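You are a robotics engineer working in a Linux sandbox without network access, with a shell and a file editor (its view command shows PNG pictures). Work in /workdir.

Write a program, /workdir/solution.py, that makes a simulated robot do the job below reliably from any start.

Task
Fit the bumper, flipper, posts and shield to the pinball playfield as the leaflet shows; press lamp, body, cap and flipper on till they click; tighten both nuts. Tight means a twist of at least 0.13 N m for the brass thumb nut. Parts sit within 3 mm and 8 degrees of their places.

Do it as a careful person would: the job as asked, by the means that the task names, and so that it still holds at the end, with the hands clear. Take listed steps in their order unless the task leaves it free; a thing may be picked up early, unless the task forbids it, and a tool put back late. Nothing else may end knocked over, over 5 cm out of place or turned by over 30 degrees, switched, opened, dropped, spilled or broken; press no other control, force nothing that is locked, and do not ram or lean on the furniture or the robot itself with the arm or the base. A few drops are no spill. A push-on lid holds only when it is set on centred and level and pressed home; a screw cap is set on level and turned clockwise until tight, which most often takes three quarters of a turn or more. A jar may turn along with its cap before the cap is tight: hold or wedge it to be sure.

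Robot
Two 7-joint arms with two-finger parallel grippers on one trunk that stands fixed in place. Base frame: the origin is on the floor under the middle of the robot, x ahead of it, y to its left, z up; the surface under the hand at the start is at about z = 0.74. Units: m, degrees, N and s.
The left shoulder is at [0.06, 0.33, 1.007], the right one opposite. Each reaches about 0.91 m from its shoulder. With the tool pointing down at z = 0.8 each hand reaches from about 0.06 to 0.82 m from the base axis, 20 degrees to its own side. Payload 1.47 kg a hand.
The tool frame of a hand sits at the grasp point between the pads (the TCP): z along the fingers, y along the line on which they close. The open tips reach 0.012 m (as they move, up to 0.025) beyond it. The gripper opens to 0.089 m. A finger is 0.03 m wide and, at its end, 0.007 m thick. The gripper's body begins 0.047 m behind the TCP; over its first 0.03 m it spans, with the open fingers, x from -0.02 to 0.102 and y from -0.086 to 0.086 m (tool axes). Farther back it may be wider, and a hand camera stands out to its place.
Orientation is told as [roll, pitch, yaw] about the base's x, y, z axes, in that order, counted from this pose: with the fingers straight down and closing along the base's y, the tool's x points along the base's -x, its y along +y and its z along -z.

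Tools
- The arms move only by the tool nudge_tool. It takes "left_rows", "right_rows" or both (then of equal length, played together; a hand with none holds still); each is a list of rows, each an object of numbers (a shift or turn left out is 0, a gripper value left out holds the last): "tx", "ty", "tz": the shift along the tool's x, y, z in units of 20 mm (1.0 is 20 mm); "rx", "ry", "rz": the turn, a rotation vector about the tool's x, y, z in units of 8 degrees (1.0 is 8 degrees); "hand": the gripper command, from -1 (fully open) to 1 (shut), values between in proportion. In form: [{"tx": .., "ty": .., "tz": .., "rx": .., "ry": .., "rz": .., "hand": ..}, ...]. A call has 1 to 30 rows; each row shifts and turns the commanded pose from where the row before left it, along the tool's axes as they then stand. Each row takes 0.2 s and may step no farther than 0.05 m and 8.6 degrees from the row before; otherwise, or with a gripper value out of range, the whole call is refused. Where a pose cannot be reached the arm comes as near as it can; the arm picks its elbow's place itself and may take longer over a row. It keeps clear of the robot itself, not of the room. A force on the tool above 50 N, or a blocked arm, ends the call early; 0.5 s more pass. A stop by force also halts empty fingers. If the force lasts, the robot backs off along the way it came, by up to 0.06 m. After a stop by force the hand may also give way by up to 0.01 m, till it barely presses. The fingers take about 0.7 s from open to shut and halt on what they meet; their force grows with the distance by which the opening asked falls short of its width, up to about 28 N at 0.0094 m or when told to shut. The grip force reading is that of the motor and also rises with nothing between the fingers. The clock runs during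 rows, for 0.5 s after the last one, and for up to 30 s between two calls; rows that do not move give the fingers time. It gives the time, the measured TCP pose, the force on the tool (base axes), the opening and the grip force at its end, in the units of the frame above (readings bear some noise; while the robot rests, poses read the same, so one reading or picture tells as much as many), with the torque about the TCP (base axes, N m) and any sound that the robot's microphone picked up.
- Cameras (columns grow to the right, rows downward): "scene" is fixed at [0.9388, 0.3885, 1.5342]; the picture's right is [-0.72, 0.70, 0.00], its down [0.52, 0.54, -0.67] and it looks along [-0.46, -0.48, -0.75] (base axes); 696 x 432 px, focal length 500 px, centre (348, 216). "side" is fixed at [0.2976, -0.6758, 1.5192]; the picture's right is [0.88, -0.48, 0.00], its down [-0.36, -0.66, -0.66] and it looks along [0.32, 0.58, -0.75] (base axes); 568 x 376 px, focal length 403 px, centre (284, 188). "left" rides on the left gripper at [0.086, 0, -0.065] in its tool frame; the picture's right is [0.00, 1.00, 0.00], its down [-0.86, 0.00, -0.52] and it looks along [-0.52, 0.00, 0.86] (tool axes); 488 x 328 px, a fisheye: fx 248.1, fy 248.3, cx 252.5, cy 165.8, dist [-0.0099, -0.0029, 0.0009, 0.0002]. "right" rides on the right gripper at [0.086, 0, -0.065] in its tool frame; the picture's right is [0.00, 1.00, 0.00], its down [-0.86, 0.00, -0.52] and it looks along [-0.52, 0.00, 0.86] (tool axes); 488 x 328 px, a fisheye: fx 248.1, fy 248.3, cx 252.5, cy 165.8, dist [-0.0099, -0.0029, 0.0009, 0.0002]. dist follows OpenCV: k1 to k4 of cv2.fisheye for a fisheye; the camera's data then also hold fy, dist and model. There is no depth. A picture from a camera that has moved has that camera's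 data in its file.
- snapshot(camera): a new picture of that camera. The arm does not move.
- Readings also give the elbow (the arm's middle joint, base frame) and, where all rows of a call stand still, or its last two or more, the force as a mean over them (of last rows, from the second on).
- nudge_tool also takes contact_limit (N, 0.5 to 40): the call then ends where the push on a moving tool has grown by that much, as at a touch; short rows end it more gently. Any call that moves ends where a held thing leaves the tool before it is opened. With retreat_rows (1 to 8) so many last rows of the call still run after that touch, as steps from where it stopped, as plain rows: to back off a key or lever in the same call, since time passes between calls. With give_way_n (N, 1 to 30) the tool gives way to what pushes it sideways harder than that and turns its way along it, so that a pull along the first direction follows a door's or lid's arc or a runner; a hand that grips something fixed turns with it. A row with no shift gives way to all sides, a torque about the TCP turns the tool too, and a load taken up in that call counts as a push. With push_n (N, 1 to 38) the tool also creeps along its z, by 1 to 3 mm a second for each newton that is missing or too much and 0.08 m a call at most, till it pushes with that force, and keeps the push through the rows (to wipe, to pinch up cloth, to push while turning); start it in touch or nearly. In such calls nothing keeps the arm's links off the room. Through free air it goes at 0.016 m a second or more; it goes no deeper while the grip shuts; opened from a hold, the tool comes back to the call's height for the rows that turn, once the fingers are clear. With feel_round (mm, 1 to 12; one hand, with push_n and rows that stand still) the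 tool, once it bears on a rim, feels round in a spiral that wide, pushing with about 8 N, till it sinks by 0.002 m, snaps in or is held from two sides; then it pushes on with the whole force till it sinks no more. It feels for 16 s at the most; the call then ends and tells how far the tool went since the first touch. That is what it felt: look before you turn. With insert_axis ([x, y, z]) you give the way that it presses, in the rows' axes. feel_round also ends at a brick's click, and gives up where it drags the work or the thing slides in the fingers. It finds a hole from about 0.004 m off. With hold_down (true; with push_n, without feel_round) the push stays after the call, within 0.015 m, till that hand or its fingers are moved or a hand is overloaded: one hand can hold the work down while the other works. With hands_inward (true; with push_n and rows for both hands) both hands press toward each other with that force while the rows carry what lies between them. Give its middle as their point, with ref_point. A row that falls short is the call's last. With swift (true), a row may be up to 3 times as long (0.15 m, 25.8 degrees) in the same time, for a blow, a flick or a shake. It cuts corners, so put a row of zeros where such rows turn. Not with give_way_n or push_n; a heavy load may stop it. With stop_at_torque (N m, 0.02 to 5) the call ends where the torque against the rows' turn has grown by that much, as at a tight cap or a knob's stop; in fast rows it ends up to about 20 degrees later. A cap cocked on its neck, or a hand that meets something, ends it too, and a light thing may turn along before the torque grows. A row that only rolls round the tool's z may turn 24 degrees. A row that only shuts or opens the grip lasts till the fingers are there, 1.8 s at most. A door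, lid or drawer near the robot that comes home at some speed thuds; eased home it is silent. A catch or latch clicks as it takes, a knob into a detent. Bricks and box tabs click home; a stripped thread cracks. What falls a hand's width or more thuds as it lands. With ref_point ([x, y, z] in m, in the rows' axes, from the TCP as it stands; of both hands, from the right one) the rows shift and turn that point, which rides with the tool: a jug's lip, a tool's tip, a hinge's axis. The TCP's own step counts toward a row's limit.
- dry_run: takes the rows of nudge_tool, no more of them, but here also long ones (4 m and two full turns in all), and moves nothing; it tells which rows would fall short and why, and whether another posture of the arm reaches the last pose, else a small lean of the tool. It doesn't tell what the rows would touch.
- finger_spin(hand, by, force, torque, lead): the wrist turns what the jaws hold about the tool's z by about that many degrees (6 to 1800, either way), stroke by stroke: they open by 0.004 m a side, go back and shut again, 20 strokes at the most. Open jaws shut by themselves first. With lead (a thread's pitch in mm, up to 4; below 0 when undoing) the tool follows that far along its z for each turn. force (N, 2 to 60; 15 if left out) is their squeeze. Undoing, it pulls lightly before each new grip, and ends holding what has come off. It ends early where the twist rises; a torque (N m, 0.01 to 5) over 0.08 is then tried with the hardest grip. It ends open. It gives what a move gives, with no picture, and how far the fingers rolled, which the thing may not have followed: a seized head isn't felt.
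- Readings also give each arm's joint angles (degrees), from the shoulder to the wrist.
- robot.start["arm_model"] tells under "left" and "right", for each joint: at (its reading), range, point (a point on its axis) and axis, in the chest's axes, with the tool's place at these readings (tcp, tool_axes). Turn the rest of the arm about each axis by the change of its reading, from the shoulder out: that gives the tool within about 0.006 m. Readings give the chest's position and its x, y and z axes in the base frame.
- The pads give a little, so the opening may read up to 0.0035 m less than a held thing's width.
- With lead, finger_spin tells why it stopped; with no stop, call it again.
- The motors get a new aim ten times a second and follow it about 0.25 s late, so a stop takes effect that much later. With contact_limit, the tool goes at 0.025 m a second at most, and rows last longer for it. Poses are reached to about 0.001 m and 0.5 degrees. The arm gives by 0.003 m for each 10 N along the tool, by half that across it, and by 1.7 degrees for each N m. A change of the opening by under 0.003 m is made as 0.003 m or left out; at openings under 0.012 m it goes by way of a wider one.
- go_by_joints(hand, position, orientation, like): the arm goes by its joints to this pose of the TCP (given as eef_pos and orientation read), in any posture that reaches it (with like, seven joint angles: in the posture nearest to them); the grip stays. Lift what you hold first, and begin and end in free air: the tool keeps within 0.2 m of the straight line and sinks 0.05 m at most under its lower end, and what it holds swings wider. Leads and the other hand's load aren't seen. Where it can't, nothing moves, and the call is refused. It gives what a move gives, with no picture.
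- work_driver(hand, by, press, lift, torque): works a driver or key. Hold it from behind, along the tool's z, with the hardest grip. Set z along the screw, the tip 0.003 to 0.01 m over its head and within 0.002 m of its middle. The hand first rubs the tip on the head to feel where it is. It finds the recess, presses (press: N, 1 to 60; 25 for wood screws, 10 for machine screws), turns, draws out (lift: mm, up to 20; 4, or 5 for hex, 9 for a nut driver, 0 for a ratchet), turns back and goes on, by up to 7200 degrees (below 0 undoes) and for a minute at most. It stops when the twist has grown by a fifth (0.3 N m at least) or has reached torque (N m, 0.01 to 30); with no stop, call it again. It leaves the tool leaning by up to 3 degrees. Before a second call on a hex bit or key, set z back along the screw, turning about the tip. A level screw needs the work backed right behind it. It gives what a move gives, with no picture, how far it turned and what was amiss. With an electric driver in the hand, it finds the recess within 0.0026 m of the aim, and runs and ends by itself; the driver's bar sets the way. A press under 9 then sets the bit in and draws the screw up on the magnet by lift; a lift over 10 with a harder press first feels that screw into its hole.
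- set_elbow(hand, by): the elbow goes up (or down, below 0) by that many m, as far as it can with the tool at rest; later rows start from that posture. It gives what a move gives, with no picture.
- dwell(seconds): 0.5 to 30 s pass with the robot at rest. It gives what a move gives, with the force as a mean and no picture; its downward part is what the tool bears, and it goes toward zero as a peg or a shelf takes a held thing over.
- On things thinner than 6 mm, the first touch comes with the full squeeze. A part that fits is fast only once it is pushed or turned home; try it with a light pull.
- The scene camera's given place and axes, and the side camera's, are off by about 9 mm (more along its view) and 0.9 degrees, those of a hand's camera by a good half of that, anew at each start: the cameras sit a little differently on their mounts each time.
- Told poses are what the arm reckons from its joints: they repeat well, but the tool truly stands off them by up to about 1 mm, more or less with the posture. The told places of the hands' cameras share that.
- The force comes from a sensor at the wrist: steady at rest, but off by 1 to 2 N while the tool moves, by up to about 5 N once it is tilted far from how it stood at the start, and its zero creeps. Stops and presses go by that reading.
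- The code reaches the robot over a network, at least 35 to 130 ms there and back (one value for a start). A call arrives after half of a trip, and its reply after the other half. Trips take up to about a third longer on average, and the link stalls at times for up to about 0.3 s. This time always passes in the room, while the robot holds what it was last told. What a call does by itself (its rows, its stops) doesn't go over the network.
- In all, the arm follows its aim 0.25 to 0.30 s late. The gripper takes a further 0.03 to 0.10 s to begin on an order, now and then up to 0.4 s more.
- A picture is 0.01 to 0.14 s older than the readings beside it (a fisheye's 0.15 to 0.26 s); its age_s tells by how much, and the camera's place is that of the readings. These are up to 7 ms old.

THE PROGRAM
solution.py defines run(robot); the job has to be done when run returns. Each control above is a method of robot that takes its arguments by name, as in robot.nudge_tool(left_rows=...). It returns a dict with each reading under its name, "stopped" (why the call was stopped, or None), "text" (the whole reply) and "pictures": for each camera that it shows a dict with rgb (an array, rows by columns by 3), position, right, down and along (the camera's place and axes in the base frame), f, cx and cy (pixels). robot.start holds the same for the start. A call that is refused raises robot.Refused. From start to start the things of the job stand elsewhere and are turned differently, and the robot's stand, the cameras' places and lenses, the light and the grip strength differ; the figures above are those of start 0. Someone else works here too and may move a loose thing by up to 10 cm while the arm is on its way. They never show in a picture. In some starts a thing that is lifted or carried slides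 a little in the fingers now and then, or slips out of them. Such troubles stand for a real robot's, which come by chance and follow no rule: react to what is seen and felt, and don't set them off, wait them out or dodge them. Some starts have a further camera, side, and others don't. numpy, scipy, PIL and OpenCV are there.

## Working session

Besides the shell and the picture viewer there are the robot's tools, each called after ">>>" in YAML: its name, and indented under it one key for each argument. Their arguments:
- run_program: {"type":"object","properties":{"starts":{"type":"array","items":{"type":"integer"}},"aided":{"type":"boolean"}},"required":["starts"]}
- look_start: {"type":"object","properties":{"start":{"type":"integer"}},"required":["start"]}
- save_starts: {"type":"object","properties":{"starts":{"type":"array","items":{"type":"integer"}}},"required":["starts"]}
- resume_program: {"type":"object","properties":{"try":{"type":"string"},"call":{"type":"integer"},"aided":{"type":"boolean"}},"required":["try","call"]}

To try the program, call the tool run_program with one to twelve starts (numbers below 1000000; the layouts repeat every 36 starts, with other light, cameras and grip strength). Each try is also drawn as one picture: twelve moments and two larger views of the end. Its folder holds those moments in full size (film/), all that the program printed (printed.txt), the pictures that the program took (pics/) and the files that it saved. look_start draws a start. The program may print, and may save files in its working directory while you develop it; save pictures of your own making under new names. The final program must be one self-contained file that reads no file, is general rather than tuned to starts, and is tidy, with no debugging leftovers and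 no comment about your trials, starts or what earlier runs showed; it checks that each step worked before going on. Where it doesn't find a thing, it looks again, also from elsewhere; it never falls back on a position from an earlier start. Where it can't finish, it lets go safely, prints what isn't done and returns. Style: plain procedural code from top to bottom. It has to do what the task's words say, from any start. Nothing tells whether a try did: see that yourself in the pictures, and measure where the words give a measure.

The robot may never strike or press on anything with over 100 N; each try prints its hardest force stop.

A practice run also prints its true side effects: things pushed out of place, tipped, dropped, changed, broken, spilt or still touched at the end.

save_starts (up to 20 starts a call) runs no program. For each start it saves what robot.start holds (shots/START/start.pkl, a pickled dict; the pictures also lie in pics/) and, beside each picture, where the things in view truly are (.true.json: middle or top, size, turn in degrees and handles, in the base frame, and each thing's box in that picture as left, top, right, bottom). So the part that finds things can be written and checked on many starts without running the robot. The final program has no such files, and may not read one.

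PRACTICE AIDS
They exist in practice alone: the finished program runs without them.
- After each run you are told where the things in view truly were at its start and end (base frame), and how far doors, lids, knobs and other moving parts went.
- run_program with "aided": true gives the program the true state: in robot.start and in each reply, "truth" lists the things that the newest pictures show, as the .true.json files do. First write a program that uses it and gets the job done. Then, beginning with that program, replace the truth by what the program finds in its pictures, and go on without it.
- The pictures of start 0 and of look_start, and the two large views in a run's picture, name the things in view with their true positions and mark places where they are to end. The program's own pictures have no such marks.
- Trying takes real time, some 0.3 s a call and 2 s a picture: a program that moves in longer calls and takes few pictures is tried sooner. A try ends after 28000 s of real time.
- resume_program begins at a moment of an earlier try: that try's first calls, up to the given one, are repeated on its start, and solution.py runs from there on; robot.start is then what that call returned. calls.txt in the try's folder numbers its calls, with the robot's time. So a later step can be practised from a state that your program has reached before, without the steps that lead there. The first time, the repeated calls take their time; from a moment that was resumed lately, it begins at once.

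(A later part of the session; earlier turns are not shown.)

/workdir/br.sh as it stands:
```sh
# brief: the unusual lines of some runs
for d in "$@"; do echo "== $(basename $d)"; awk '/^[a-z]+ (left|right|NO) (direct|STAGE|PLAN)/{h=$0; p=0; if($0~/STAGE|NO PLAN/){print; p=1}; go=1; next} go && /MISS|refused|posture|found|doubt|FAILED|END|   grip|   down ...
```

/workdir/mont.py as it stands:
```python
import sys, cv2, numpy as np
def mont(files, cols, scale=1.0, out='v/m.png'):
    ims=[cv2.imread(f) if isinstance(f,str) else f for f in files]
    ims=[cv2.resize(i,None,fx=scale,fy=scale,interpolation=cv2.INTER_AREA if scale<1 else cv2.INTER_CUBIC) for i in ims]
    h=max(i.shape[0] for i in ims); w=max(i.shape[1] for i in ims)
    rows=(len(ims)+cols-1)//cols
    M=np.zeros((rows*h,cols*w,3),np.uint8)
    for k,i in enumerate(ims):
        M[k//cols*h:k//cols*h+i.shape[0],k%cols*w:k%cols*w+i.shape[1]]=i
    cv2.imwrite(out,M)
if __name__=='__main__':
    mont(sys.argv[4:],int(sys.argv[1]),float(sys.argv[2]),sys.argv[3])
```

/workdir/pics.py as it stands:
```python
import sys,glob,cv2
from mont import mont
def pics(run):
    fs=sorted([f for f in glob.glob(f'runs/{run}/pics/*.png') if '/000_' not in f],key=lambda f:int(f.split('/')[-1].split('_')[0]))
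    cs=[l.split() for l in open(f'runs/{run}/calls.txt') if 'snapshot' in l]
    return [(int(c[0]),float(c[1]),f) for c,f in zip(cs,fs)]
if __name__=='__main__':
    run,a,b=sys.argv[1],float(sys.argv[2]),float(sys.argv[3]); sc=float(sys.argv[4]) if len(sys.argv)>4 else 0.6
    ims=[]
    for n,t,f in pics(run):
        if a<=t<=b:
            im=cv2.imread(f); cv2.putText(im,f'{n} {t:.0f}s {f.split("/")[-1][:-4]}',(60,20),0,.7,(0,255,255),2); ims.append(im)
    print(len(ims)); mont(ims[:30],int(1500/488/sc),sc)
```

>>> run_program:
  starts: [249,253,252]
  aided: true

```text
start 249: the program ran to its end; ended at 4917 s after 2556 calls; force stops 0; side effects: none; picture: runs/041_start249/film.png
truly, at the start (base frame, m): pinball playfield piece middle [0.698, 0.113, 0.775], turned -79.0 degrees; skirt spring middle [0.803, 0.41, 0.744], turned -48.0 degrees; yellow bumper skirt middle [0.476, 0.385, 0.748], turned -150.0 degrees; kicker ring middle [0.544, 0.187, 0.753], turned 102.0 degrees; green star post middle [0.55, 0.123, 0.752], turned -11.0 degrees; green star post middle [0.547, -0.09, 0.752], turned 49.0 degrees; green star post middle [0.58, 0.047, 0.752], turned -15.0 degrees; orange slingshot shield middle [0.853, 0.026, 0.759], turned -80.0 degrees; orange bumper lamp middle [0.821, 0.25, 0.746], turned -107.0 degrees; white bumper body middle [0.516, 0.063, 0.755], turned -165.0 degrees; red bumper cap middle [0.556, 0.289, 0.75], turned -99.0 degrees; flipper bat middle [0.633, -0.104, 0.751], turned 53.0 degrees; brass thumb nut middle [0.699, -0.191, 0.746], turned 25.0 degrees; brass thumb nut middle [0.831, -0.179, 0.746], turned -125.0 degrees
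truly, at the end (base frame, m): pinball playfield piece middle [0.67, 0.102, 0.775], turned -87.0 degrees; skirt spring middle [0.687, 0.175, 0.778], turned -90.0 degrees; yellow bumper skirt middle [0.687, 0.175, 0.785], turned -178.0 degrees; kicker ring middle [0.685, 0.175, 0.782], turned 93.0 degrees; green star post middle [0.738, -0.002, 0.786], turned 83.0 degrees; green star post middle [0.731, 0.047, 0.786], turned 66.0 degrees; green star post middle [0.693, 0.002, 0.786], turned -57.0 degrees; orange slingshot shield middle [0.716, -0.016, 0.795], turned -167.0 degrees; orange bumper lamp middle [0.686, 0.175, 0.812], turned 52.0 degrees; white bumper body middle [0.686, 0.175, 0.811], turned -160.0 degrees; red bumper cap middle [0.686, 0.175, 0.83], turned -126.0 degrees; flipper bat middle [0.627, 0.034, 0.787], turned -86.0 degrees; brass thumb nut middle [0.693, 0.001, 0.81], turned 112.0 degrees; brass thumb nut middle [0.737, -0.002, 0.804], turned -8.0 degrees; red player middle [0.453, 0.704, 0.75], turned -79.0 degrees; cracked player middle [0.555, 0.602, 0.75], turned -79.0 degrees
The shield slipped out of the fingers.
Not done: shield, nut

start 253: the program ran to its end; ended at 1341 s after 825 calls; force stops 0; side effects: none; picture: runs/041_start253/film.png
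truly, at the start (base frame, m): pinball playfield piece middle [0.684, 0.065, 0.775], turned -82.0 degrees; skirt spring middle [0.426, 0.18, 0.744], turned 33.0 degrees; yellow bumper skirt middle [0.483, 0.448, 0.748], turned 91.0 degrees; kicker ring middle [0.637, 0.273, 0.753], turned 111.0 degrees; green star post middle [0.522, -0.245, 0.752], turned -72.0 degrees; green star post middle [0.505, 0.064, 0.752], turned -57.0 degrees; green star post middle [0.657, -0.146, 0.752], turned -1.0 degrees; orange slingshot shield middle [0.8, -0.128, 0.759], turned -98.0 degrees; orange bumper lamp middle [0.61, 0.401, 0.746], turned 160.0 degrees; white bumper body middle [0.476, 0.246, 0.755], turned -13.0 degrees; red bumper cap middle [0.526, 0.132, 0.75], turned -157.0 degrees; flipper bat middle [0.794, -0.226, 0.751], turned 106.0 degrees; brass thumb nut middle [0.881, -0.238, 0.746], turned 13.0 degrees; brass thumb nut middle [0.524, -0.154, 0.746], turned 135.0 degrees
truly, at the end (base frame, m): pinball playfield piece middle [0.682, 0.062, 0.775], turned -83.0 degrees; skirt spring middle [0.692, 0.136, 0.778], turned 25.0 degrees; yellow bumper skirt middle [0.692, 0.136, 0.785], turned 53.0 degrees; kicker ring middle [0.694, 0.136, 0.782], turned 97.0 degrees; green star post middle [0.746, 0.012, 0.786], turned -47.0 degrees; green star post middle [0.757, -0.038, 0.786], turned -109.0 degrees; green star post middle [0.712, -0.037, 0.786], turned 6.0 degrees; orange slingshot shield middle [0.732, -0.016, 0.799], turned -83.0 degrees; white bumper body middle [0.692, 0.136, 0.811], turned -22.0 degrees; red bumper cap middle [0.692, 0.136, 0.83], turned 150.0 degrees; flipper bat middle [0.644, -0.009, 0.787], turned -82.0 degrees; brass thumb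 nut middle [0.757, -0.037, 0.807], turned 16.0 degrees; brass thumb nut middle [0.712, -0.037, 0.807], turned 169.0 degrees; red player middle [0.46, 0.679, 0.75], turned -85.0 degrees; cracked player middle [0.55, 0.566, 0.75], turned -85.0 degrees
All parts are fitted.

start 252: the program ran to its end; ended at 969 s after 607 calls; force stops 0; side effects: none; picture: runs/041_start252/film.png
truly, at the start (base frame, m): pinball playfield piece middle [0.619, -0.082, 0.775], turned -98.0 degrees; skirt spring middle [0.458, 0.057, 0.744], turned 70.0 degrees; yellow bumper skirt middle [0.518, 0.284, 0.748], turned 152.0 degrees; kicker ring middle [0.656, 0.109, 0.753], turned -97.0 degrees; green star post middle [0.446, -0.198, 0.752], turned -137.0 degrees; green star post middle [0.635, -0.406, 0.752], turned 50.0 degrees; green star post middle [0.497, -0.276, 0.752], turned -151.0 degrees; orange slingshot shield middle [0.592, -0.301, 0.759], turned -91.0 degrees; orange bumper lamp middle [0.59, 0.273, 0.746], turned -146.0 degrees; white bumper body middle [0.511, 0.175, 0.755], turned 91.0 degrees; red bumper cap middle [0.483, -0.049, 0.75], turned 17.0 degrees; flipper bat middle [0.424, -0.303, 0.751], turned -8.0 degrees; brass thumb nut middle [0.721, -0.299, 0.746], turned -143.0 degrees; brass thumb nut middle [0.512, -0.453, 0.746], turned -28.0 degrees; round oak rest middle [0.598, -0.308, 0.749], turned -91.0 degrees; drilled oak block middle [0.751, 0.166, 0.749], turned -98.0 degrees
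truly, at the end (base frame, m): pinball playfield piece middle [0.617, -0.083, 0.775], turned -99.0 degrees; skirt spring middle [0.648, -0.015, 0.778], turned 45.0 degrees; yellow bumper skirt middle [0.649, -0.015, 0.785], turned 128.0 degrees; kicker ring middle [0.649, -0.015, 0.782], turned -99.0 degrees; green star post middle [0.661, -0.199, 0.786], turned -146.0 degrees; green star post middle [0.665, -0.149, 0.786], turned 85.0 degrees; green star post middle [0.619, -0.186, 0.786], turned -131.0 degrees; orange slingshot shield middle [0.644, -0.171, 0.799], turned -99.0 degrees; orange bumper lamp middle [0.648, -0.015, 0.812], turned 81.0 degrees; white bumper body middle [0.648, -0.015, 0.811], turned 68.0 degrees; red bumper cap middle [0.648, -0.015, 0.83], turned 22.0 degrees; flipper bat middle [0.561, -0.141, 0.787], turned -99.0 degrees; brass thumb nut middle [0.662, -0.2, 0.807], turned 112.0 degrees; brass thumb nut middle [0.619, -0.187, 0.807], turned -27.0 degrees
All parts are fitted.
```

```bash
cd /workdir && cp v/clean3.py solution.py; N=22 sh br.sh runs/041_start249 runs/041_start253 runs/041_start252; echo; awk '/^shield/{p=1} p' runs/041_start249/log.txt | sed -E 's/ +/ /g' | cut -c1-170 | head -90
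```

```text
== 041_start249
lamp left STAGE rough c2.3 w26/40 az-18 t20 > az-48 t20 tilt 90>90 t 229.8 n 147
 found lamp 0.7 [0.59 -0.207 0.746] 90 true [0.3 -0.3 -0.8] tilt 90
lamp right STAGE c4.3 w13/27 az41 t0 > az-0 t-0 tilt 90>90 t 288.2 n 181
 found lamp 0.66 [0.546 -0.021 0.746] 90 true [0. -0.4 -0.2] tilt 90
body left direct c1.3 w48/62 az-30 t-0 > az-19 t-0 tilt 0>0 t 381.4 n 244
 top [-72.2 20.2 53.4] F [-0.5 0.1 1.2] op 0.0367 T
 !! 288 ['stopped in row 8 (left hand): the held thing left the tool
flipper right direct c3.0 w24/38 az84 t20 > az-49 t20 tilt 0>0 t 472.6 n 315
 top [88.1 -33.7 24.5] F [-0.8 0.7 1.4] op 0.0 T
shield NO PLAN t 635.7 n 430
 found shield 0.81 [0.86 0.02 0.761] 0 true [-0.6 0.4 -0.5] tilt 0
shield NO PLAN t 674.5 n 439
 found shield 0.81 [0.86 0.02 0.761] 0 true [-0.5 0.4 -0.5] tilt 0
shield right STAGE rough c8.7 w56/70 az43 t64 > az103 t64 tilt 0>0 t 821.0 n 478
 found shield 0.67 [0.563 -0.088 0.743] 0 true [-0.2 -0.9 -0.6] tilt 0
shield left direct c20.6 w68/82 az55 t20 > az-4 t20 tilt 0>0 t 895.4 n 506
 grip [186.2 -120.9 -34.3] F [-1.8 -0.2 10.8] op 0.0
 !! 517 ['stopped in row 3 (left hand): the held thing left the tool
 MISS False 0.0
 found shield 0.59 [0.588 -0.104 0.743] 0 true [-0.3 0.4 -0.4] tilt 0
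shield right direct c20.8 w56/70 az106 t20 > az52 t20 tilt 0>0 t 953.8 n 525
 !! 542 ['stopped in row 1 (right hand): the held thing left the tool
== 041_start253
body left direct c1.4 w48/62 az-15 t0 > az-22 t-0 tilt 0>0 t 294.7 n 176
 top [-71.7 20.5 53.4] F [-0.2 0. 0.] op 0.0372 T
 !! 221 ['stopped in row 9 (left hand): the held thing left the tool
flipper right direct c3.2 w24/38 az-44 t10 > az128 t10 tilt 0>0 t 394.3 n 248
 top [87.2 -33.2 24.5] F [0.3 0. 0.8] op 0.0 T
post right direct c2.8 w15/29 az90 t20 > az23 t20 tilt 0>0 t 547.8 n 348
 grip [-24.4 -176.1 -34.4] F [0.2 0.4 0.] op 0.0
 MISS False 0.0
 found post 0.74 [0.527 0.122 0.755] 0 true [-0. -0.4 0.1] tilt 0
nut right direct c2.2 w19/33 az-30 t10 > az23 t10 tilt 0>0 t 644.0 n 415
 strokes right 96 10 0.0333
 tight 0.3 turns 6.03
nut right direct c5.3 w19/33 az-15 t36 > az8 t36 tilt 0>0 t 910.9 n 575
 strokes right 64 20 0.0333
 tight 0.3 turns 6.03
END clock 1341.0 real 1868 cpu 82
== 041_start252
body right direct c1.3 w48/62 az45 t-0 > az22 t-0 tilt 0>0 t 361.8 n 208
 top [-72.5 20.3 53.] F [-0.1 -0.5 0.9] op 0.0369 T
nut right direct c1.7 w19/33 az-15 t-0 > az21 t-0 tilt 0>0 t 625.1 n 406
 strokes right 240 0 0.0333
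 tight 0.3 turns 5.95
nut right direct c1.8 w19/33 az75 t0 > az-9 t0 tilt 0>0 t 791.5 n 498
 strokes right 192 0 0.0333
 tight 0.2 turns 6.03
END clock 969.2 real 1249 cpu 107

shield NO PLAN t 635.7 n 430
 found shield 0.81 [0.86 0.02 0.761] 0 true [-0.6 0.4 -0.5] tilt 0
shield NO PLAN t 674.5 n 439
 board 0 0.0 [0. 0. 0. 0. 0. 0.]
 board 294 1.0 [-0.5 -0.5 -0.1 -0. 0. -0. ]
 slid [112.5 3.2 15.6] F [1.8 1.7 1.4] op 0.0559 []
 board 87 0.94 [-1.9 12.4 -0.1 0. 0. -7.1]
 found shield 0.81 [0.86 0.02 0.761] 0 true [-0.5 0.4 -0.5] tilt 0
shield right STAGE rough c8.7 w56/70 az43 t64 > az103 t64 tilt 0>0 t 821.0 n 478
 resight 0.64 [ 0.2 0.4 0.1 0. 0. -0.1]
 set down [ 186.9 -124.6 -27.1] F [-1.2 -0.6 1.5] op 0.0571 []
 found shield 0.67 [ 0.563 -0.088 0.743] 0 true [-0.2 -0.9 -0.6] tilt 0
shield left direct c20.6 w68/82 az55 t20 > az-4 t20 tilt 0>0 t 895.4 n 506
 resight 0.8 [ 0.1 -0. 0. -0. 0. 0.1]
 grip [ 186.2 -120.9 -34.3] F [-1.8 -0.2 10.8] op 0.0 []
 !! 517 ['stopped in row 3 (left hand): the held thing left the tool; the commanded pose is now the measured one']
 MISS False 0.0
 found shield 0.59 [ 0.588 -0.104 0.743] 0 true [-0.3 0.4 -0.4] tilt 0
shield right direct c20.8 w56/70 az106 t20 > az52 t20 tilt 0>0 t 953.8 n 525
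 resight 0.77 [ 0.5 0.3 0.1 -0. -0. 0. ]
 board 306 0.97 [ 0.3 0.9 0.2 -0.1 -0. 0. ]
 inhand 0.81 [ 0.9 -0.6 0.6 0.2 0.1 0.3] true [-0.1 -0. -0.1] tilt 0
 !! 542 ['stopped in row 1 (right hand): the held thing left the tool; the commanded pose is now the measured one']
 touch [89.4 46.7 39.3] F [0.1 0. 0.2] op 0.0 ['touch']
 MISS True 0.0
 board 147 0.96 [-0. -0.6 -0.6 -0. -0. -0. ]
 board 319 0.98 [ 0.3 -0.3 0. -0. 0. 0.1]
 seated 0.08 true [3.2 8.4 7.4] tilt 14
 board 312 0.98 [-0. -0.2 -0. 0. -0. -0. ]
 board 167 0.92 [-0.4 0.7 -0.2 0. 0. 0. ]
 doubt shield 0.19 [0.774 0.023 0.758] 180
 doubt shield 0.23 [0.757 0.003 0.774] 180
 doubt shield 0.1 [ 0.748 -0.038 0.758] 180
 doubt shield 0.24 [0.73 0.016 0.794] 14
 doubt shield 0.09 [0.753 0.344 0.758] 180
 doubt shield 0.08 [0.735 0.426 0.758] 180
 doubt shield 0.17 [0.736 0.421 0.758] 180
 doubt shield 0.17 [0.738 0.417 0.74 ] 180
 doubt shield 0.19 [0.735 0.43 0.74 ] 180
 doubt shield 0.17 [0.736 0.421 0.758] 180
 doubt shield 0.19 [0.735 0.43 0.74 ] 180
 doubt shield 0.18 [0.735 0.425 0.758] 180
 doubt shield 0.19 [0.735 0.43 0.74 ] 180
 doubt shield 0.19 [0.774 0.023 0.758] 180
 doubt shield 0.09 [0.753 0.344 0.758] 180
 doubt shield 0.08 [0.753 0.343 0.74 ] 180
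 doubt shield 0.15 [0.738 0.411 0.758] 180
 doubt shield 0.14 [0.748 0.359 0.758] 180
 doubt shield 0.16 [0.737 0.411 0.758] 180
 doubt shield 0.15 [0.748 0.359 0.758] 180
 doubt shield 0.18 [0.735 0.43 0.74 ] 180
 doubt shield 0.17 [0.748 0.361 0.74 ] 180
 doubt shield 0.19 [0.735 0.43 0.74 ] 180
 doubt shield 0.19 [0.774 0.023 0.758] 180
FAILED shield
nut right direct c2.1 w19/33 az15 t10 > az34 t10 tilt 0>0 t 1479.4 n 685
 resight 0.73 [-0.1 0.7 0. 0. 0. -0. ]
 board 319 0.95 [ 0.2 -0. 0.6 -0.1 0. -0.1]
 inhand 0.47 [-0.1 -0.2 -0. -0. -0. -0. ] true [ 0.3 0.1 -0.5] tilt 0
 touch [101.5 18.4 38.6] F [ 0.2 -0.5 0.1] op 0.0197 ['touch']
 shove [102.3 17.7 38.5] F [-0.7 -1.5 6.1] op 0.0197 []
 feel [96.9 10.4 30.3] F [ 0.7 -1.1 0.8] op 0.0192 ['the right tool went since the first touch: [-0.0076, 0.005, -0.0082]', 'stopped in row 3 (right hand): it sank and be
 touch [97.1 11.6 30.4] F [0.4 0. 0. ] op 0.0192 []
 board 337 0.97 [-0. 0.2 -0.2 -0.1 0. 0. ]
 inhand 0.36 [ 0.2 -0.1 1.7 0. -0.3 -0. ] true [ 0. -0.4 1. ] tilt 6
 touch [102.1 18.2 32.3] F [-0.3 -0.5 -0.8] op 0.0192 ['touch']
 board 331 0.97 [ 0.1 -0.2 0.2 -0. 0. -0.1]
 seated 0.55 true [0.2 0.1 4.1] tilt 0
 board 342 0.99 [-0.2 -0.3 -0.3 -0.1 -0. 0. ]
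 strokes left 96 10 0.0333
 stroke 0.27 96 0.08 [102.2 18.3 35.7] F [-1. 1.3 1. ] op 0.0192 []
 stroke 0.53 96 0.08 [102.9 18.9 35.3] F [-1.3 1.3 1. ] op 0.0199 []
 stroke 0.80 96 0.08 [102.7 18.4 35.3] F [-1.4 1. 0.8] op 0.0197 []
 stroke 1.07 96 0.08 [102.9 18.6 35.2] F [-0.9 1.2 0.9] op 0.0192 []
 stroke 1.33 96 0.08 [102.7 18.4 34.6] F [-1.8 1.5 0.7] op 0.0199 []
 stroke 1.60 96 0.08 [103.4 17.9 34.8] F [-1.3 -1.8 0.7] op 0.0197 []
 stroke 1.87 96 0.08 [103.1 17.3 34.7] F [-3.4 -0.4 1.3] op 0.0192 []
 stroke 2.13 96 0.08 [103.6 18. 34. ] F [-1.3 0.7 1.1] op 0.0199 []
 stroke 2.40 96 0.08 [103.4 17.5 33.6] F [-2.9 -0.6 1. ] op 0.0192 []
 !! 782 ['stopped in row 7 (left hand): the torque grew by the amount asked; the commanded pose is now the measured one']
 stroke 2.57 44 0.08 [103. 18.7 34.1] F [-2. 0.6 1.4] op 0.0192 ['stopped in row 7 (left hand): the torque grew by the amount asked; the commanded pose is now the measure
 !! 788 ['stopped in row 3 (left hand): the torque grew by the amount asked; the commanded pose is now the measured one']
 stroke 2.73 5 0.08 [101.2 18.3 33.7] F [-0.8 1.8 0.8] op 0.0187 ['stopped in row 3 (left hand): the torque grew by the amount asked; the commanded pose is now the measur
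 !! 793 ['stopped in row 2 (left hand): the torque grew by the amount asked; the commanded pose is now the measured one']
 stroke 2.90 2 0.08 [101.8 17.7 32.8] F [-3.5 2.3 0.9] op 0.0187 ['stopped in row 2 (left hand): the torque grew by the amount asked; the commanded pose is now the measur
 !! 799 ['stopped in row 2 (left hand): the torque grew by the amount asked; the commanded pose is now the measured one']
 stroke 3.07 2 0.08 [100.9 18.9 32.5] F [-1.7 1.3 0.7] op 0.0187 ['stopped in row 2 (left hand): the torque grew by the amount asked; the commanded pose is now the measur
 !! 805 ['stopped in row 2 (left hand): the torque grew by the amount asked; the commanded pose is now the measured one']
 stroke 3.23 0 0.08 [101.5 18.2 33. ] F [-1.6 0.4 1. ] op 0.0192 ['stopped in row 2 (left hand): the torque grew by the amount asked; the commanded pose is now the measur
 !! 811 ['stopped in row 2 (left hand): the torque grew by the amount asked; the commanded pose is now the measured one']
```

```bash
cd /workdir && cat src/h_plan.py
```

```text
# ---------------------------------------------------------------- choosing how to hold a part

def grip(point, width, depth, azimuths=(90, 270), floor=1.5, cost=0.0, tilts=(0, 180), rough=False):
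    """Where the pads take a part that rests within a range of tilts, in its own frame and in millimetres.

    The tips reach a depth past the point and stay above the floor; the camera faces one of the azimuths.
    A rough grip is only good for fetching the part out into the open.
    """
    return SimpleNamespace(point=np.array(point) * MM, width=width * MM, depth=depth * MM, azimuths=azimuths,
                           floor=floor * MM, cost=cost, tilts=tilts, rough=rough)


def shield_grip(corner, height, **options):
    """From a corner of the shield to the side across from it."""
    first, second = np.delete(HOLES_MM, corner, 0)
    along = unit(second - first)
    across = first + along * ((HOLES_MM[corner] - first) @ along) - HOLES_MM[corner]
    return grip((*HOLES_MM[corner] + across / 2, height), np.linalg.norm(across) + 19.4, 8.5,
                (heading(along), heading(-along)), **options)


GRIPS = {
    "spring": [grip((0, 0, 5.5), 21.4, 4)],
    "skirt": [grip((0, 0, 14.5), 25.6, 5, floor=9.5, tilts=(0, 20)), grip((0, 0, 0.5), 54, 6, tilts=(100, 180))],
    "ring": [grip((0, 0, 42.5), 74, 7, tilts=(0, 150)),
             grip((0, 0, 42.5), 56, 7, (0, 180, 30, -30, 150, 210), tilts=(0, 10)),
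             grip((0, 0, 22), 71, 8, tilts=(150, 180)),
             *(grip((0, y, 41.2), 5, 6, (0, 180), tilts=(25, 100), rough=True) for y in (24, -24)),
             *(grip((x, 0, 20), 4.4, 5, rough=True) for x in (33, -33))],
    "lamp": [grip((0, 0, 16.5), 12.8, 5), grip((0, 0, 13), 26, 5, (0, 180), rough=True)],
    "body": [grip((0, 0, 25), 48, 6)],
    "cap": [grip((0, 0, 11), 55.7, 5)],
    "flipper": [grip((0, 0, 10), 24.1, 6, (0, 180), tilts=(0, 30)), grip((26, 0, 10), 77, 6, cost=1.5),
                *(grip((x, 0, 13), 25 - 0.19 * x, 6, (0, 180), rough=True) for x in (0, 8, 28))],
    "post": [grip((0, 0, 14), 15, 7), grip((0, 0, 20.5), 13, 3.5, floor=16.5, cost=2, tilts=(0, 10)),
             grip((0, 0, 12), 24, 5, (0, 180), tilts=(60, 120), rough=True)],
    "shield": [spot for corner in range(3) for spot in (
        shield_grip(corner, 4, floor=-12, tilts=(0, 90)), shield_grip(corner, 4, cost=2, tilts=(0, 90)),
        shield_grip(corner, -1, tilts=(90, 180)))],
    "nut": [grip((0, 0, 9), 19.3, 5, tilts=(0, 150)), grip((0, 0, 6.5), 19.3, 5, tilts=(150, 180)),
            grip((0, 0, 6.5), 13, 6, (0, 180), tilts=(60, 120), rough=True)],
}
TILTS = (0, 10, -10, 20, -20, 28.5, -28.5, 36, -36, 45, 51, 57, 64)
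TOPPLING_TILT = 68


def tilt_of(pose):
    return np.degrees(np.arccos(np.clip(pose[2, 2], -1, 1)))


def is_thin(part):
    return np.ptp(part_points(part)[:, 2]) < 6 * MM


def lies_flat(part):
    """Whether a thin part is off its rest, so that only upright fingers get a sure hold of its edges."""
    return is_thin(part) and abs(part.pose[2, 3] - TABLE_Z - REST_HEIGHT) > 5 * MM


def fingers_fit(part, hold):
    """Whether the open fingers stay clear of the part that they are to hold."""
    points = apply(inverse(hold.tool), SHAPES[part.name].points)
    boxes = hand_boxes(hold.opening)[[0, 1, 4, 5], :, None]
    return not ((points > boxes[:, 0] - 2 * MM) & (points < boxes[:, 1] + 2 * MM)).all(-1).any()


def holds_at(part, spot, hand, rough):
    """The holds with the pads on a spot of a part and the hand turned a given way."""
    point, tip = apply(part.pose, spot.point), tip_reach(spot.width)
    floor = part_points(part)[:, 2].min() + (spot.floor if tilt_of(part.pose) < 8 else 1.5 * MM)
    floor = max(floor, TABLE_Z + 1.5 * MM)
    lowest = 0.015 * abs(hand[2, 0]) + (spot.width / 2 + 0.014) * abs(hand[2, 1])
    options, taken, holds = [], [], []
    for aside in np.array((0, 4, -4, 8, -8, 10.5, -10.5, 12.5, -12.5)) * MM:
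        tool = frame(point) @ hand @ shift(aside, 0, spot.depth - tip)
        tool[2, 3] += max(floor + lowest - apply(tool, (0, 0, tip))[2], 0)
        x, y, z = apply(inverse(tool), point)
        inset = min(0.015 - abs(x), tip - z)
        local = inverse(part.pose) @ tool @ shift(y=y)
        if inset > 1.5 * MM:
            cost = 0.004 / inset + abs(x) / 0.02 + (3 - tilt_of(hand) / 60) ** 2
            cost += 0 if rough else 6 - tilt_of(local) / 30
            options.append((spot.cost + cost, x, local))
    for cost, x, local in sorted(options, key=lambda option: option[0]):
        if all(abs(x - other) > 6 * MM for other in taken):
            taken.append(x)
            for extra, play in enumerate((0.014, 0.007, 0.026)[:2 + rough]):
                opening = min(spot.width + play, FULL_OPENING)
                holds.append(SimpleNamespace(tool=local, point=spot.point, width=spot.width, opening=opening,
                                             cost=cost + extra, rough=rough))
    return holds


def holds_of(part, rough=False):
    """The ways to hold a part as it lies, with the simplest first; each has the tool's pose in the part's frame."""
    holds = []
    standing = KINDS[part.name].period == 0 and abs(part.pose[2, 2]) > 0.99
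    slants = (0, 15, -15, 30, -30, 45, -45) if rough and not standing else (0,)
    tilt_cost = 0.8 * (lies_flat(part) and tilt_of(part.pose) < 90)
    for spot in GRIPS[part.name]:
        if spot.rough > rough or not spot.tilts[0] <= tilt_of(part.pose) <= spot.tilts[1]:
            continue
        azimuths = spot.azimuths[:1] if standing else spot.azimuths
        for azimuth, skew, roll, tilt in itertools.product(azimuths, slants, slants, TILTS):
            slant = np.hypot(skew, 1.3 * roll)
            if spot.width * np.sin(np.radians(slant)) < 0.02:
                hand = tool_pose((0, 0, 0), heading(part.pose[:, 0]) + azimuth + skew, tilt) @ turn("x", roll)
                for hold in holds_at(part, spot, hand, rough):
                    hold.cost += (slant / 25) ** 2 + tilt_cost * np.hypot(tilt, roll)
                    holds.append(hold)
    return sorted(holds, key=lambda hold: hold.cost)


def variants(name, pose, step=15):
    """The poses in which a part is just the same."""
    step = KINDS[name].period or (step if abs(pose[2, 2]) > 0.99 else 180)
    return np.array([pose @ turn("z", yaw) for yaw in range(0, 360, step)])


def efforts(arm, relief, tools, points):
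    """How hard it is for an arm to take each of some tool poses; endless where it lacks reach or room."""
    costs = np.full(len(tools), np.inf)
    wrists = tools[:, :3, 3] - 0.25 * tools[:, :3, 2] - arm.shoulder
    usable = np.flatnonzero((np.linalg.norm(wrists, axis=1) < 0.73) & (-arm.side * heading(wrists.T) < 60))
    usable = usable[margin(relief, apply(tools[usable], points[::7])) > 0]
    if len(usable):
        outward = tools[usable]
        outward[:, :3, 3] += 0.008 * unit(wrists[usable] * (1, 1, 0))
        joints, reached = solve_joints(arm, np.concatenate([outward, raised(outward)]))
        reached = reached.reshape(2, -1).all(0)
        joints, usable = joints[:len(usable)][reached], usable[reached]
    if len(usable):
        room = margin(relief, np.hstack([apply(tools[usable], points), forearm_points(arm, joints)]))
        spare = np.minimum(joints - arm.limits[:, 0], arm.limits[:, 1] - joints).min(1)
        costs[usable] = np.where((room > 0) & (spare > 8), 4 / np.maximum(room, 1), np.inf)
        costs[usable] += (joints[:, 6] / 250) ** 2 + (joints[:, 4] / 90) ** 2 + (15 / spare) ** 2
        costs[usable] += np.clip(2.5 - joints[:, 5] / 10, 0, 3)
    return costs


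def easiest(job, relief, tools, opening, extra=0.0):
    """The arm and the tool pose that are the least effort, or (None, None)."""
    costs = np.array([efforts(arm, relief, tools, hand_points(opening)) + extra + 0.3 * is_parked(arm)
                      for arm in job.arms.values()])
    hand, best = np.unravel_index(costs.argmin(), costs.shape)
    return (job.arms[HANDS[hand]], tools[best]) if np.isfinite(costs.min()) else (None, None)


def failed_before(job, tools):
    """What it costs to try again tool poses like those that have failed."""
    return sum(5 * (np.linalg.norm((tools - miss) * (1, 1, 1, 12), axis=(1, 2)) < 0.6) for miss in job.misses)


def plan_move(job, relief, part, goals, limit=np.inf, direct=True, rough=False):
    """The easiest way for one hand to take a part to one of some poses, on its pin or else on the table; or None.

    The goals may be a function of the hold. With a nut the hand must be free to go round a little at the pin.
    Where the hand would meet the table first, the part is let go just above it.
    """
    best = None
    spread = 5 if part.name == "nut" and direct else 1
    starts = variants(part.name, part.pose, 5 if rough else 15) if abs(part.pose[2, 2]) > 0.99 else part.pose[None]
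    for hold, arm in itertools.product(holds_of(part, rough), job.arms.values()):
        if hold.cost + 0.5 > limit:
            break
        points = hand_points(hold.width, hold.opening, spare=0.001 if rough else 0.005)
        first = hold.cost + efforts(arm, relief, starts @ hold.tool, points) + failed_before(job, starts @ hold.tool)
        if min(first) + 0.25 >= limit or rough and not fingers_fit(part, hold):
            continue
        ends = np.array(goals(hold) if callable(goals) else goals)
        gaps = np.clip(TABLE_Z + 1.5 * MM - apply(ends @ hold.tool, points)[..., 2].min(1), 0, 0 if direct else 0.025)
        ends[:, 2, 3] += gaps
        second = maximum_filter1d(efforts(arm, relief, ends @ hold.tool, points), spread, mode="wrap")
        second += failed_before(job, ends @ hold.tool) + gaps / 0.003
        if min(first) + min(second) < limit:
            limit = min(first) + min(second)
            best = SimpleNamespace(arm=arm, part=part, hold=hold, start=starts[first.argmin()], relief=relief,
                                   goal=ends[second.argmin()], gap=gaps[second.argmin()], cost=limit, direct=direct)
    return best


def free_spots(job, relief, inset=0.0):
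    """Places on the bare table with room round them, and an inset more to its edge, as near as may be to both arms."""
    grid = plane_grid(WORK_LOW, WORK_HIGH, MAP_STEP)[..., :2]
    bare = cv2.erode(job.table, disc(int(inset / MAP_STEP)))
    bare[sample(relief[0], (grid - WORK_LOW) / MM) >= TABLE_Z + MM] = 0
    room = np.minimum(cv2.distanceTransform(bare, cv2.DIST_L2, 5) * MAP_STEP, 0.065)
    return peaks(np.float32(room * (1 - 0.6 * np.linalg.norm(grid - (0.42, 0), axis=-1))), 0.2, 4, 0.025)


def plan_set_down(job, relief, part, goals, limit):
    """The easiest way to lay a part elsewhere, or anew on its rest, so that it can be fitted from there, or None."""
    stages = []
    stands = [(spot, 0.0) for spot in free_spots(job, relief)]
    if part.name == "shield":
        stands += [(spot, REST_HEIGHT) for spot in (job.rests if lies_flat(part) else [middle_of(part)])]
    for spot, height in stands:
        for pose in rest_poses(part.name, spot, KINDS[part.name].tilts[0], height, 45):
            onward = plan_move(job, relief, SimpleNamespace(name=part.name, pose=pose), goals,
                               min([np.inf] + [cost + 2 for cost, _, level in stages if level == height]))
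            stages += [(onward.cost, pose, height)] if onward else []
    best = None
    for cost, pose, _ in sorted(stages, key=lambda stage: stage[0]):
        plan = plan_move(job, relief, part, variants(part.name, shift(z=MM) @ pose), limit - cost, direct=False)
        if plan:
            best, limit = plan, cost + plan.cost
    return best


def laid_poses(part, spots, tilt, hold):
    """Poses on the table for a held part that is tipped round the line between the pads to a tilt."""
    axis = (part.pose @ hold.tool)[:3, 1] * (tilt_of(part.pose) - tilt)
    pose = min((twist((0, 0, 0, *way * axis)) @ part.pose for way in (1, -1)), key=tilt_of)
    points = apply(pose, SHAPES[part.name].points)
    pose = shift(*-points[:, :2].mean(0), -points[:, 2].min()) @ pose
    return np.array([upright(*spot, TABLE_Z + MM, yaw) for spot in spots for yaw in range(0, 360, 30)]) @ pose


def plan_fetch(job, relief, part, rough):
    """The easiest way to bring a part into the open, roughly held and as it lies or else tipped over; or None."""
    tilt = tilt_of(part.pose) if rough else 90 if 90 in KINDS[part.name].fallen else TOPPLING_TILT
    spots = free_spots(job, relief, 0.0 if rough else 0.05)
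    ends = functools.partial(laid_poses, part, spots, tilt)
    return plan_move(job, relief, part, ends, direct=False, rough=rough) if spots else None


def plan_step(job, step, parts):
    """How to bring one of some loose parts to its seat.

    That is done directly unless that is too hard or has failed twice in that way, or else by way of the table,
    where a part is righted or brought within reach.
    """
    goals = variants(step.name, job.board @ step.seat @ shift(z=step.drop))
    choices = [(make_relief(job, part), part) for part in parts]
    ready = [(relief, part) for relief, part in choices if tilt_of(part.pose) < 110 and abs(part.pose[2, 0]) < 0.15]
    plans = [plan_move(job, relief, part, goals) for relief, part in ready
             if tilt_of(part.pose) < KINDS[part.name].tilts[0] + 20]
    plan = min(filter(None, plans), key=lambda plan: plan.cost, default=None)
    for relief, part in ready:
        if not plan or lies_flat(part) or failed_before(job, plan.goal[None] @ plan.hold.tool) > 5:
            plan = plan_set_down(job, relief, part, goals, plan.cost - 2 if plan else np.inf) or plan
    for (relief, part), rough in itertools.product(choices, (False, True)):
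        if rough or tilt_of(part.pose) > 110:
            plan = plan or plan_fetch(job, relief, part, rough)
    return plan


def plan_clearing(job, step, part):
    """How to take away a loose neighbour without which a part could be got at, or None."""
    for other in (other for name in KINDS for other in loose_parts(job, name)):
        if 0 < np.linalg.norm(middle_of(other) - middle_of(part)) < 0.1:
            without = SimpleNamespace(**{**vars(job), "parts": [known for known in job.parts if known is not other]})
            plan = plan_step(without, step, [part]) and plan_fetch(job, make_relief(job, other), other, True)
            if plan:
                return plan
    return None


def plan_slide(job, part):
    """A free place for the playfield, near its first one and no farther off, where it least hinders taking a part."""
    others = np.vstack([job.clutter] + [part_points(other) for name in KINDS for other in loose_parts(job, name)])
    corners = box_points((*-BOARD_HALF, 0), (*BOARD_HALF, 0), 1)
    before, choices = job.board, [(np.inf, job.board)]
    for way in arc((0, 0), 0.038, 9, 85, 275)[0]:
        pose = shift(*job.home + way - before[:2, 3]) @ before
        if off_board(pose, others).min() > 0.003 and sample(job.table, to_cells(apply(pose, corners))).all():
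            move_board(job, pose)
            plan = plan_move(job, make_relief(job, part), part, part.pose[None], direct=False)
            choices.append(((plan.cost if plan else 99) - 20 * off_board(pose, middle_of(part)), pose))
    move_board(job, before)
    return min(choices, key=lambda choice: choice[0])[1]


# ---------------------------------------------------------------- the leaflet's steps

def leaflet_step(name, at, seat, entry, yaw=0, drop=0.0, click=False):
    """A part's place on the playfield, with its heights in millimetres: seated, and on meeting its pin.

    It may be let go by the drop above its seat; the rest of the way it is pressed or screwed.
    """
    return SimpleNamespace(name=name, seat=upright(*np.array((*at, seat)) * MM, yaw), rise=(entry - seat) * MM,
                           drop=drop * MM, click=click, part=None, done=False)


def leaflet_steps():
    return [leaflet_step("spring", BUMPER_MM, 0, 33),
            leaflet_step("skirt", BUMPER_MM, 2.8, 33),
            leaflet_step("ring", BUMPER_MM, -14.3, 6),
            leaflet_step("lamp", BUMPER_MM, 24.7, 33, drop=4.5, click=True),
            leaflet_step("body", BUMPER_MM, 21, 51, drop=1.3, click=True),
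            leaflet_step("cap", BUMPER_MM, 46.2, 52, drop=1.3, click=True),
            leaflet_step("flipper", SHAFT_MM, 1.9, 17, yaw=210, drop=1.3, click=True),
            *(leaflet_step("post", stud, 0, 36) for stud in STUDS_MM),
            leaflet_step("shield", np.mean(STUDS_MM, 0), 24, 36),
            *(leaflet_step("nut", stud, 27, 36, drop=5.3) for stud in STUDS_MM[1:])]


def loose_parts(job, name):
    return [part for part in job.parts if part.name == name and all(part is not step.part for step in job.steps)]
```

```bash
cd /workdir && python3 pics.py 040_start249 370 760 0.42; sed -n 1,200p dev.py | grep -n "def " 
```

```text
24
5:def save(name,view,/,**k):
8:def load(f):
10:def begin(robot):
14:def go(job,arm,pose):
18:def park(job,arm): go(job,arm,tool_pose((0.33,0.5*arm.side,1.08),30*arm.side,0))
19:def calib(job,arm,board):
35:def first_board(job):
37:def crop(view,c,half,px=380):
44:    def pr(P):
48:def dots(im,uv,col=(0,255,0),r=0):
51:def label(im,t,y=12,col=(255,255,255)): cv2.putText(im,str(t),(3,y),0,.42,(0,0,0),3); cv2.putText(im,str(t),(3,y),0,.42,col)
54:def start_no(): return int(os.getcwd().split('start')[-1].split('_')[0])
55:def elevation(v,T,lo=(-0.02,-0.005),hi=(0.02,0.055),step=0.00015,gamma=0.7,tick=0.005):
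66:def overlay(v,shape,pose,px=320,half=None,text=None):
71:def tune(make,p0,sets,slack=(3,3,3,5,5,5),rounds=4,sig=1.5):
86:        def cost(x):
95:def truth_poses(t):
102:def good_views(vs,c,n=3):
103:    def q(v):
108:def survey_data(s):
115:def note(*a):
118:def known_job(robot,s=None):
130:def tru(job,cam,names=None):
134:def st(job,arm,tag):
139:def keep(job,tag,view,part=None,**k):
146:    def __init__(s,robot): s.r=robot; s.start=robot.start; s.Refused=robot.Refused; s.truth=robot.start.get('truth',[]); s.n=0
147:    def __getattr__(s,k):
148:        def f(**a):
154:def begin_dev(job): job.robot=Tap(job.robot)
155:def heard(job):
159:def true_offset(job,name,pose,about):
164:def checkpoint(job):
167:def end_dev(job):
170:def keep(job,tag,view,part=None,**k): _keep(job,tag,view,part,truth=job.robot.truth,**k)
172:def resume(robot,d,n):
177:def offline(run,name=None,k=0):
183:def offline(run,name=None,k=0):
187:def desc(pl):
191:def note_plan(job,step,plan):
195:def tumble(job,name,angle,G):
200:    def ends(hold):
```

View /workdir/v/m.png

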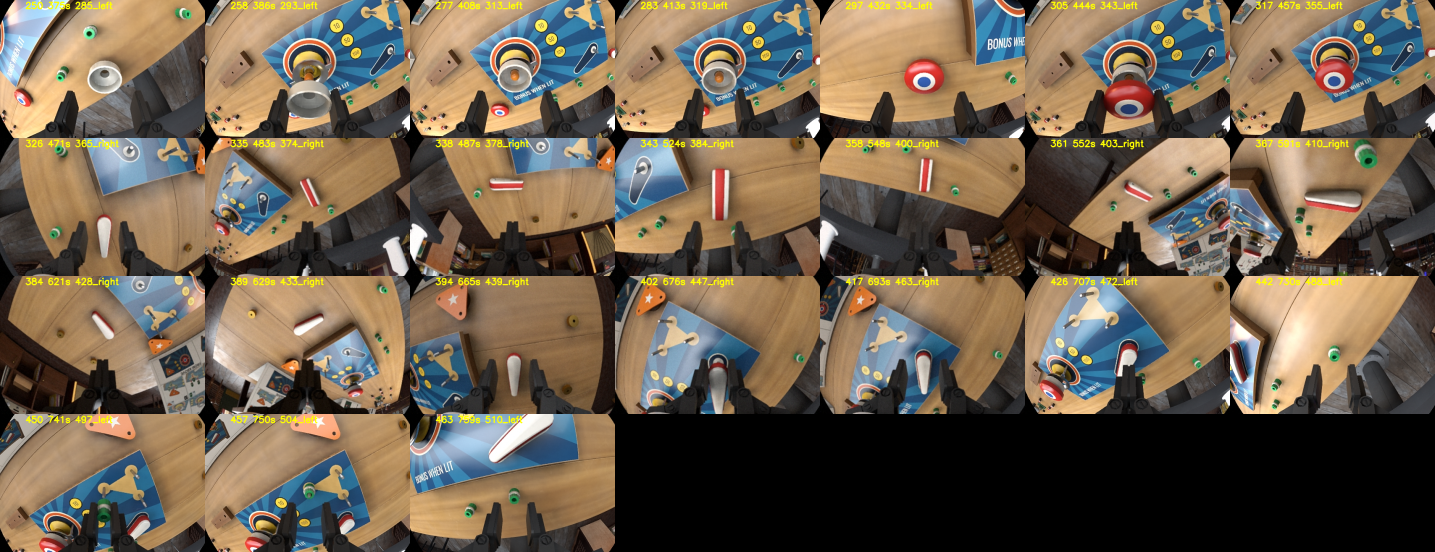

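```bash
cd /workdir && awk '{if(p=="dwell" && $4!="snapshot")print prev" -> "$0; p=$4; prev=$0}' runs/040_start249/calls.txt; awk 'NR>=270 && NR<=720{printf "%s%s:%.1f ", (NR%10==0? "["NR"]":""), substr($4,1,1), $2-t} {t=$2}' runs/040_start249/calls.txt | sed 's/d:1\.[0-9] s:0\.[0-9]/L/g'; echo; sed -n 130,195p dev.py; python3 pics.py 040_start249 900 1480 0.42
```

```text
332 478.8 s dwell -> 333 482.0 s go_by_joints
[270]n:0.8 n:0.8 n:1.8 n:1.3 n:1.0 n:1.2 L n:1.2 g:0.9 [280]n:1.0 n:1.2 L n:1.0 n:0.8 n:1.9 n:1.1 n:1.2 n:1.7 [290]n:2.0 n:1.5 n:1.4 n:1.3 g:1.7 n:1.8 L n:1.0 n:2.2 [300]n:1.7 n:2.2 g:2.5 n:2.0 L n:1.1 n:0.8 n:1.9 n:1.2 [310]n:0.9 n:1.2 n:1.2 n:1.2 n:1.0 n:1.1 L n:1.2 n:1.6 [320]g:2.3 g:1.5 g:2.2 g:1.9 n:1.8 L n:1.1 n:2.1 n:1.0 [330]n:2.2 g:0.6 d:1.1 g:3.2 L g:2.9 L n:31.2 [340]g:2.5 n:1.8 L n:1.1 n:2.1 n:1.2 n:2.2 g:1.4 n:1.9 [350]n:5.3 n:1.0 n:1.2 n:1.2 n:1.8 g:1.3 n:1.2 L g:2.8 [360]L n:31.4 g:2.5 g:2.5 n:1.8 L n:1.0 n:2.4 [370]n:1.7 n:2.5 g:2.6 g:2.6 n:2.0 n:4.8 n:0.7 n:1.0 n:1.2 n:1.9 [380]g:1.6 g:1.5 n:1.3 L g:2.5 g:2.4 g:2.4 L [390]n:29.4 g:3.1 n:1.9 L n:1.1 n:2.2 n:1.1 n:2.2 g:2.2 [400]n:1.7 L n:1.0 n:0.8 n:2.6 n:1.2 n:1.1 n:1.2 n:1.2 [410]n:0.8 n:0.7 n:1.8 n:1.4 n:1.0 n:1.2 L n:1.6 g:2.0 [420]g:1.8 g:1.7 g:1.7 n:2.2 n:1.4 L n:1.0 n:0.8 n:1.8 [430]n:1.2 n:1.2 n:1.1 n:1.2 n:1.2 n:1.2 n:2.6 n:1.7 n:3.2 g:1.8 [440]n:1.7 L n:1.1 n:2.1 n:1.0 n:2.2 g:1.9 n:1.6 d:1.0 [450]s:0.1 n:0.8 n:0.8 n:4.8 n:1.0 n:1.3 L n:1.5 n:1.8 [460]g:2.1 n:1.8 L n:1.0 n:2.2 n:1.0 n:2.2 g:1.9 n:1.6 [470]L n:0.9 n:0.8 n:4.7 n:1.0 n:1.2 L n:1.5 [480]n:1.6 g:2.4 n:1.8 L n:1.0 n:2.2 n:1.6 n:2.1 g:2.6 [490]n:1.4 L n:0.8 n:0.8 n:4.8 n:1.0 n:1.2 L [500]n:1.6 g:27.8 n:1.2 L g:2.2 g:2.1 g:2.3 L [510]g:32.1 g:2.2 g:2.3 L g:2.3 g:2.2 g:2.2 L [520]g:28.8 n:1.4 n:1.6 L n:2.3 n:2.0 L n:2.0 [530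]n:1.6 L n:2.2 n:5.5 n:3.2 n:1.0 n:1.9 L [540]g:30.6 g:2.1 n:1.4 L g:2.2 g:2.1 L n:31.2 [550]g:2.5 g:1.8 g:1.7 g:1.9 n:1.9 L n:1.1 n:2.1 n:1.6 [560]n:2.3 g:1.7 g:1.7 n:2.1 n:5.0 n:0.8 n:1.0 n:1.2 n:1.7 g:2.1 [570]g:2.0 n:1.4 L g:2.9 L n:31.3 g:2.6 g:2.5 [580]n:1.8 L n:1.0 n:2.2 n:1.6 n:2.4 g:2.3 L [590]g:2.9 L g:32.1 L g:2.9 L n:31.4 [600]g:1.1 n:1.8 L n:1.0 n:2.2 n:1.6 n:1.1 n:1.8 g:3.1 [610]L g:2.9 L n:31.4 g:2.4 g:2.3 n:1.8 d:1.0 [620]s:0.1 n:1.1 n:2.1 n:1.8 n:0.9 n:1.8 g:1.8 L g:2.9 [630]L n:32.1 g:2.3 g:1.6 g:2.4 g:2.5 n:2.6 L [640]n:1.0 n:2.2 n:1.6 n:1.2 n:1.8 g:1.7 g:2.4 g:2.4 g:2.2 d:1.1 [650]s:0.0 g:2.1 g:2.1 L n:32.2 g:2.5 g:2.5 n:1.8 d:1.0 [660]s:0.1 n:1.0 n:2.2 n:1.5 n:2.4 g:2.3 n:1.3 L n:1.0 [670]n:0.7 n:2.9 L n:1.2 n:1.4 L n:1.7 n:1.5 [680]g:1.5 n:1.8 L n:1.0 n:2.2 n:1.0 n:2.2 g:2.1 n:2.2 [690]L n:0.9 n:0.7 n:1.8 n:2.6 n:1.0 n:1.2 L [700]n:1.6 g:2.2 g:2.4 g:2.5 g:1.7 n:2.0 n:1.4 L n:2.4 [710]n:0.8 n:1.1 n:3.0 n:1.0 n:1.8 n:0.8 n:0.7 n:1.0 n:3.4 n:1.0 [720]n:2.1 
def tru(job,cam,names=None):
    r=job.robot.snapshot(camera=cam)
    for t in r.get('truth',[]):
        if names is None or any(n in t['name'] for n in names): note('   truth',t['name'],(apply(inverse(job.board),t['centre'])*1000).round(1),t['yaw'],t['tilt'],(np.array(t['foot_top_z'])-0.774)*1000)
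def st(job,arm,tag):
    s=job.state; p=arm.held
    z=untwist(inverse(job.board)@tool_now(job,arm)@p.in_hand)[:3] if p is not None else apply(inverse(job.board),apply(tool_now(job,arm),(0,0,tip_reach(reading(job,arm,'opening')))))*1000
    note('  ',tag,z.round(1),'F',reading(job,arm,'force'),'op',reading(job,arm,'opening'),[l[:160] if 'force on the tool changed' not in l else 'touch' for l in s['text'].split('\n') if not l.startswith(('left','right','chest','clock','stops so'))])
builtins.st=st
def keep(job,tag,view,part=None,**k):
    job.kept=getattr(job,'kept',0)+1
    if part is not None: k.update(name=part.name,part=part.pose)
    save(f'{job.kept:03}_{part.name if part else ""}_{tag}',view,board=getattr(job,'board',None),**k)
builtins.keep=keep; builtins.probe=lambda *a:None
class Tap:
    "counts calls and remembers the newest truth"
    def __init__(s,robot): s.r=robot; s.start=robot.start; s.Refused=robot.Refused; s.truth=robot.start.get('truth',[]); s.n=0
    def __getattr__(s,k):
        def f(**a):
            r=getattr(s.r,k)(**a); s.n+=1
            if k=='snapshot': s.truth=r.get('truth',[])
            return r
        return f
T0=time.time()
def begin_dev(job): job.robot=Tap(job.robot)
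def heard(job):
    l=[l[:110] for l in job.state['text'].split('\n') if l.startswith('heard') and 'snap' not in l or l.startswith('stopped') and 'as much as was asked' not in l and 'it sank' not in l]
    if l: note('   !!',job.robot.n,l)
BOX={'flipper':apply(inverse(shift(0.0222,0.0125)@turn('z',210)),(0,0,0.011)),'shield':(-0.0063,-0.006,0.0015),'ring':(0,0,0.022),'spring':(0,0,0.0045)}
def true_offset(job,name,pose,about):
    c=apply(pose,BOX.get(name,(0,0,SHAPES[name].points[:,2].max()/2)))
    T=[t for t in job.robot.truth if t['name']==NAMES[name]]
    if not T: return ''
    t=min(T,key=lambda t:np.linalg.norm(t['centre']-c)); return f"true {((t['centre']-c)@about[:3,:3]*1e3).round(1)} tilt {t['tilt']}"
def checkpoint(job):
    d={k:v for k,v in vars(job).items() if k not in('robot','state')}
    pickle.dump(d,open(f'job_{job.robot.n:03}.pk','wb'))
def end_dev(job):
    note('END',[s.name for s in job.steps if not s.done],'clock',job.state['clock'],'real',round(time.time()-T0),'cpu',round(time.process_time()))
_keep=keep
def keep(job,tag,view,part=None,**k): _keep(job,tag,view,part,truth=job.robot.truth,**k)
for f in (begin_dev,heard,true_offset,checkpoint,end_dev,keep): setattr(builtins,f.__name__,f)
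def resume(robot,d,n):
    job=SimpleNamespace(**pickle.load(open(f'/workdir/runs/{d}/job_{n:03}.pk','rb')))
    job.robot=Tap(robot); job.robot.n=n; job.state=robot.start
    if 'left_eef_pos' not in job.state: job.state=job.robot.dwell(seconds=0.5)
    return job
def offline(run,name=None,k=0):
    "the job as it stood before the k-th step of that name"
    fs=sorted(glob.glob(f'/workdir/runs/{run}/job_*.pk'),key=lambda f:int(f[:-3].split('_')[-1]))
    i=0 if name is None else [s.name for s in leaflet_steps()].index(name)+k
    job=SimpleNamespace(**pickle.load(open(fs[i],'rb'))); return job,job.steps[i]
_offline=offline
def offline(run,name=None,k=0):
    job,step=_offline(run,name,k); job.misses=getattr(job,'misses',[])
    if os.path.exists(f'/workdir/runs/{run}/room.pk'): job.leaflets,job.clutter=pickle.load(open(f'/workdir/runs/{run}/room.pk','rb'))
    return job,step
def desc(pl):
    if pl is None: return 'NO PLAN'
    f=lambda a:f"az{heading(a[:,0]):.0f} t{np.degrees(np.arcsin(a[2,0])):.0f} r{np.degrees(np.arcsin(a[2,1])):.0f}".replace(' r0','').replace(' r-0','')
    return f"{pl.arm.name} {'direct' if pl.direct else 'STAGE rough' if pl.hold.rough else 'STAGE'} c{pl.cost:.1f} w{pl.hold.width*1e3:.0f}/{pl.hold.opening*1e3:.0f} {f(pl.start@pl.hold.tool)} > {f(pl.goal@pl.hold.tool)} tilt {tilt_of(pl.start):.0f}>{tilt_of(pl.goal):.0f}"
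def note_plan(job,step,plan):
    note(step.name,desc(plan),'t',job.state['clock'],'n',job.robot.n)
    if job.misses or plan is None or not plan.direct: pickle.dump({k:v for k,v in vars(job).items() if k not in('robot','state')},open(f'mid_{job.robot.n:03}.pk','wb'))
builtins.note_plan=note_plan
def tumble(job,name,angle,G):
31
```

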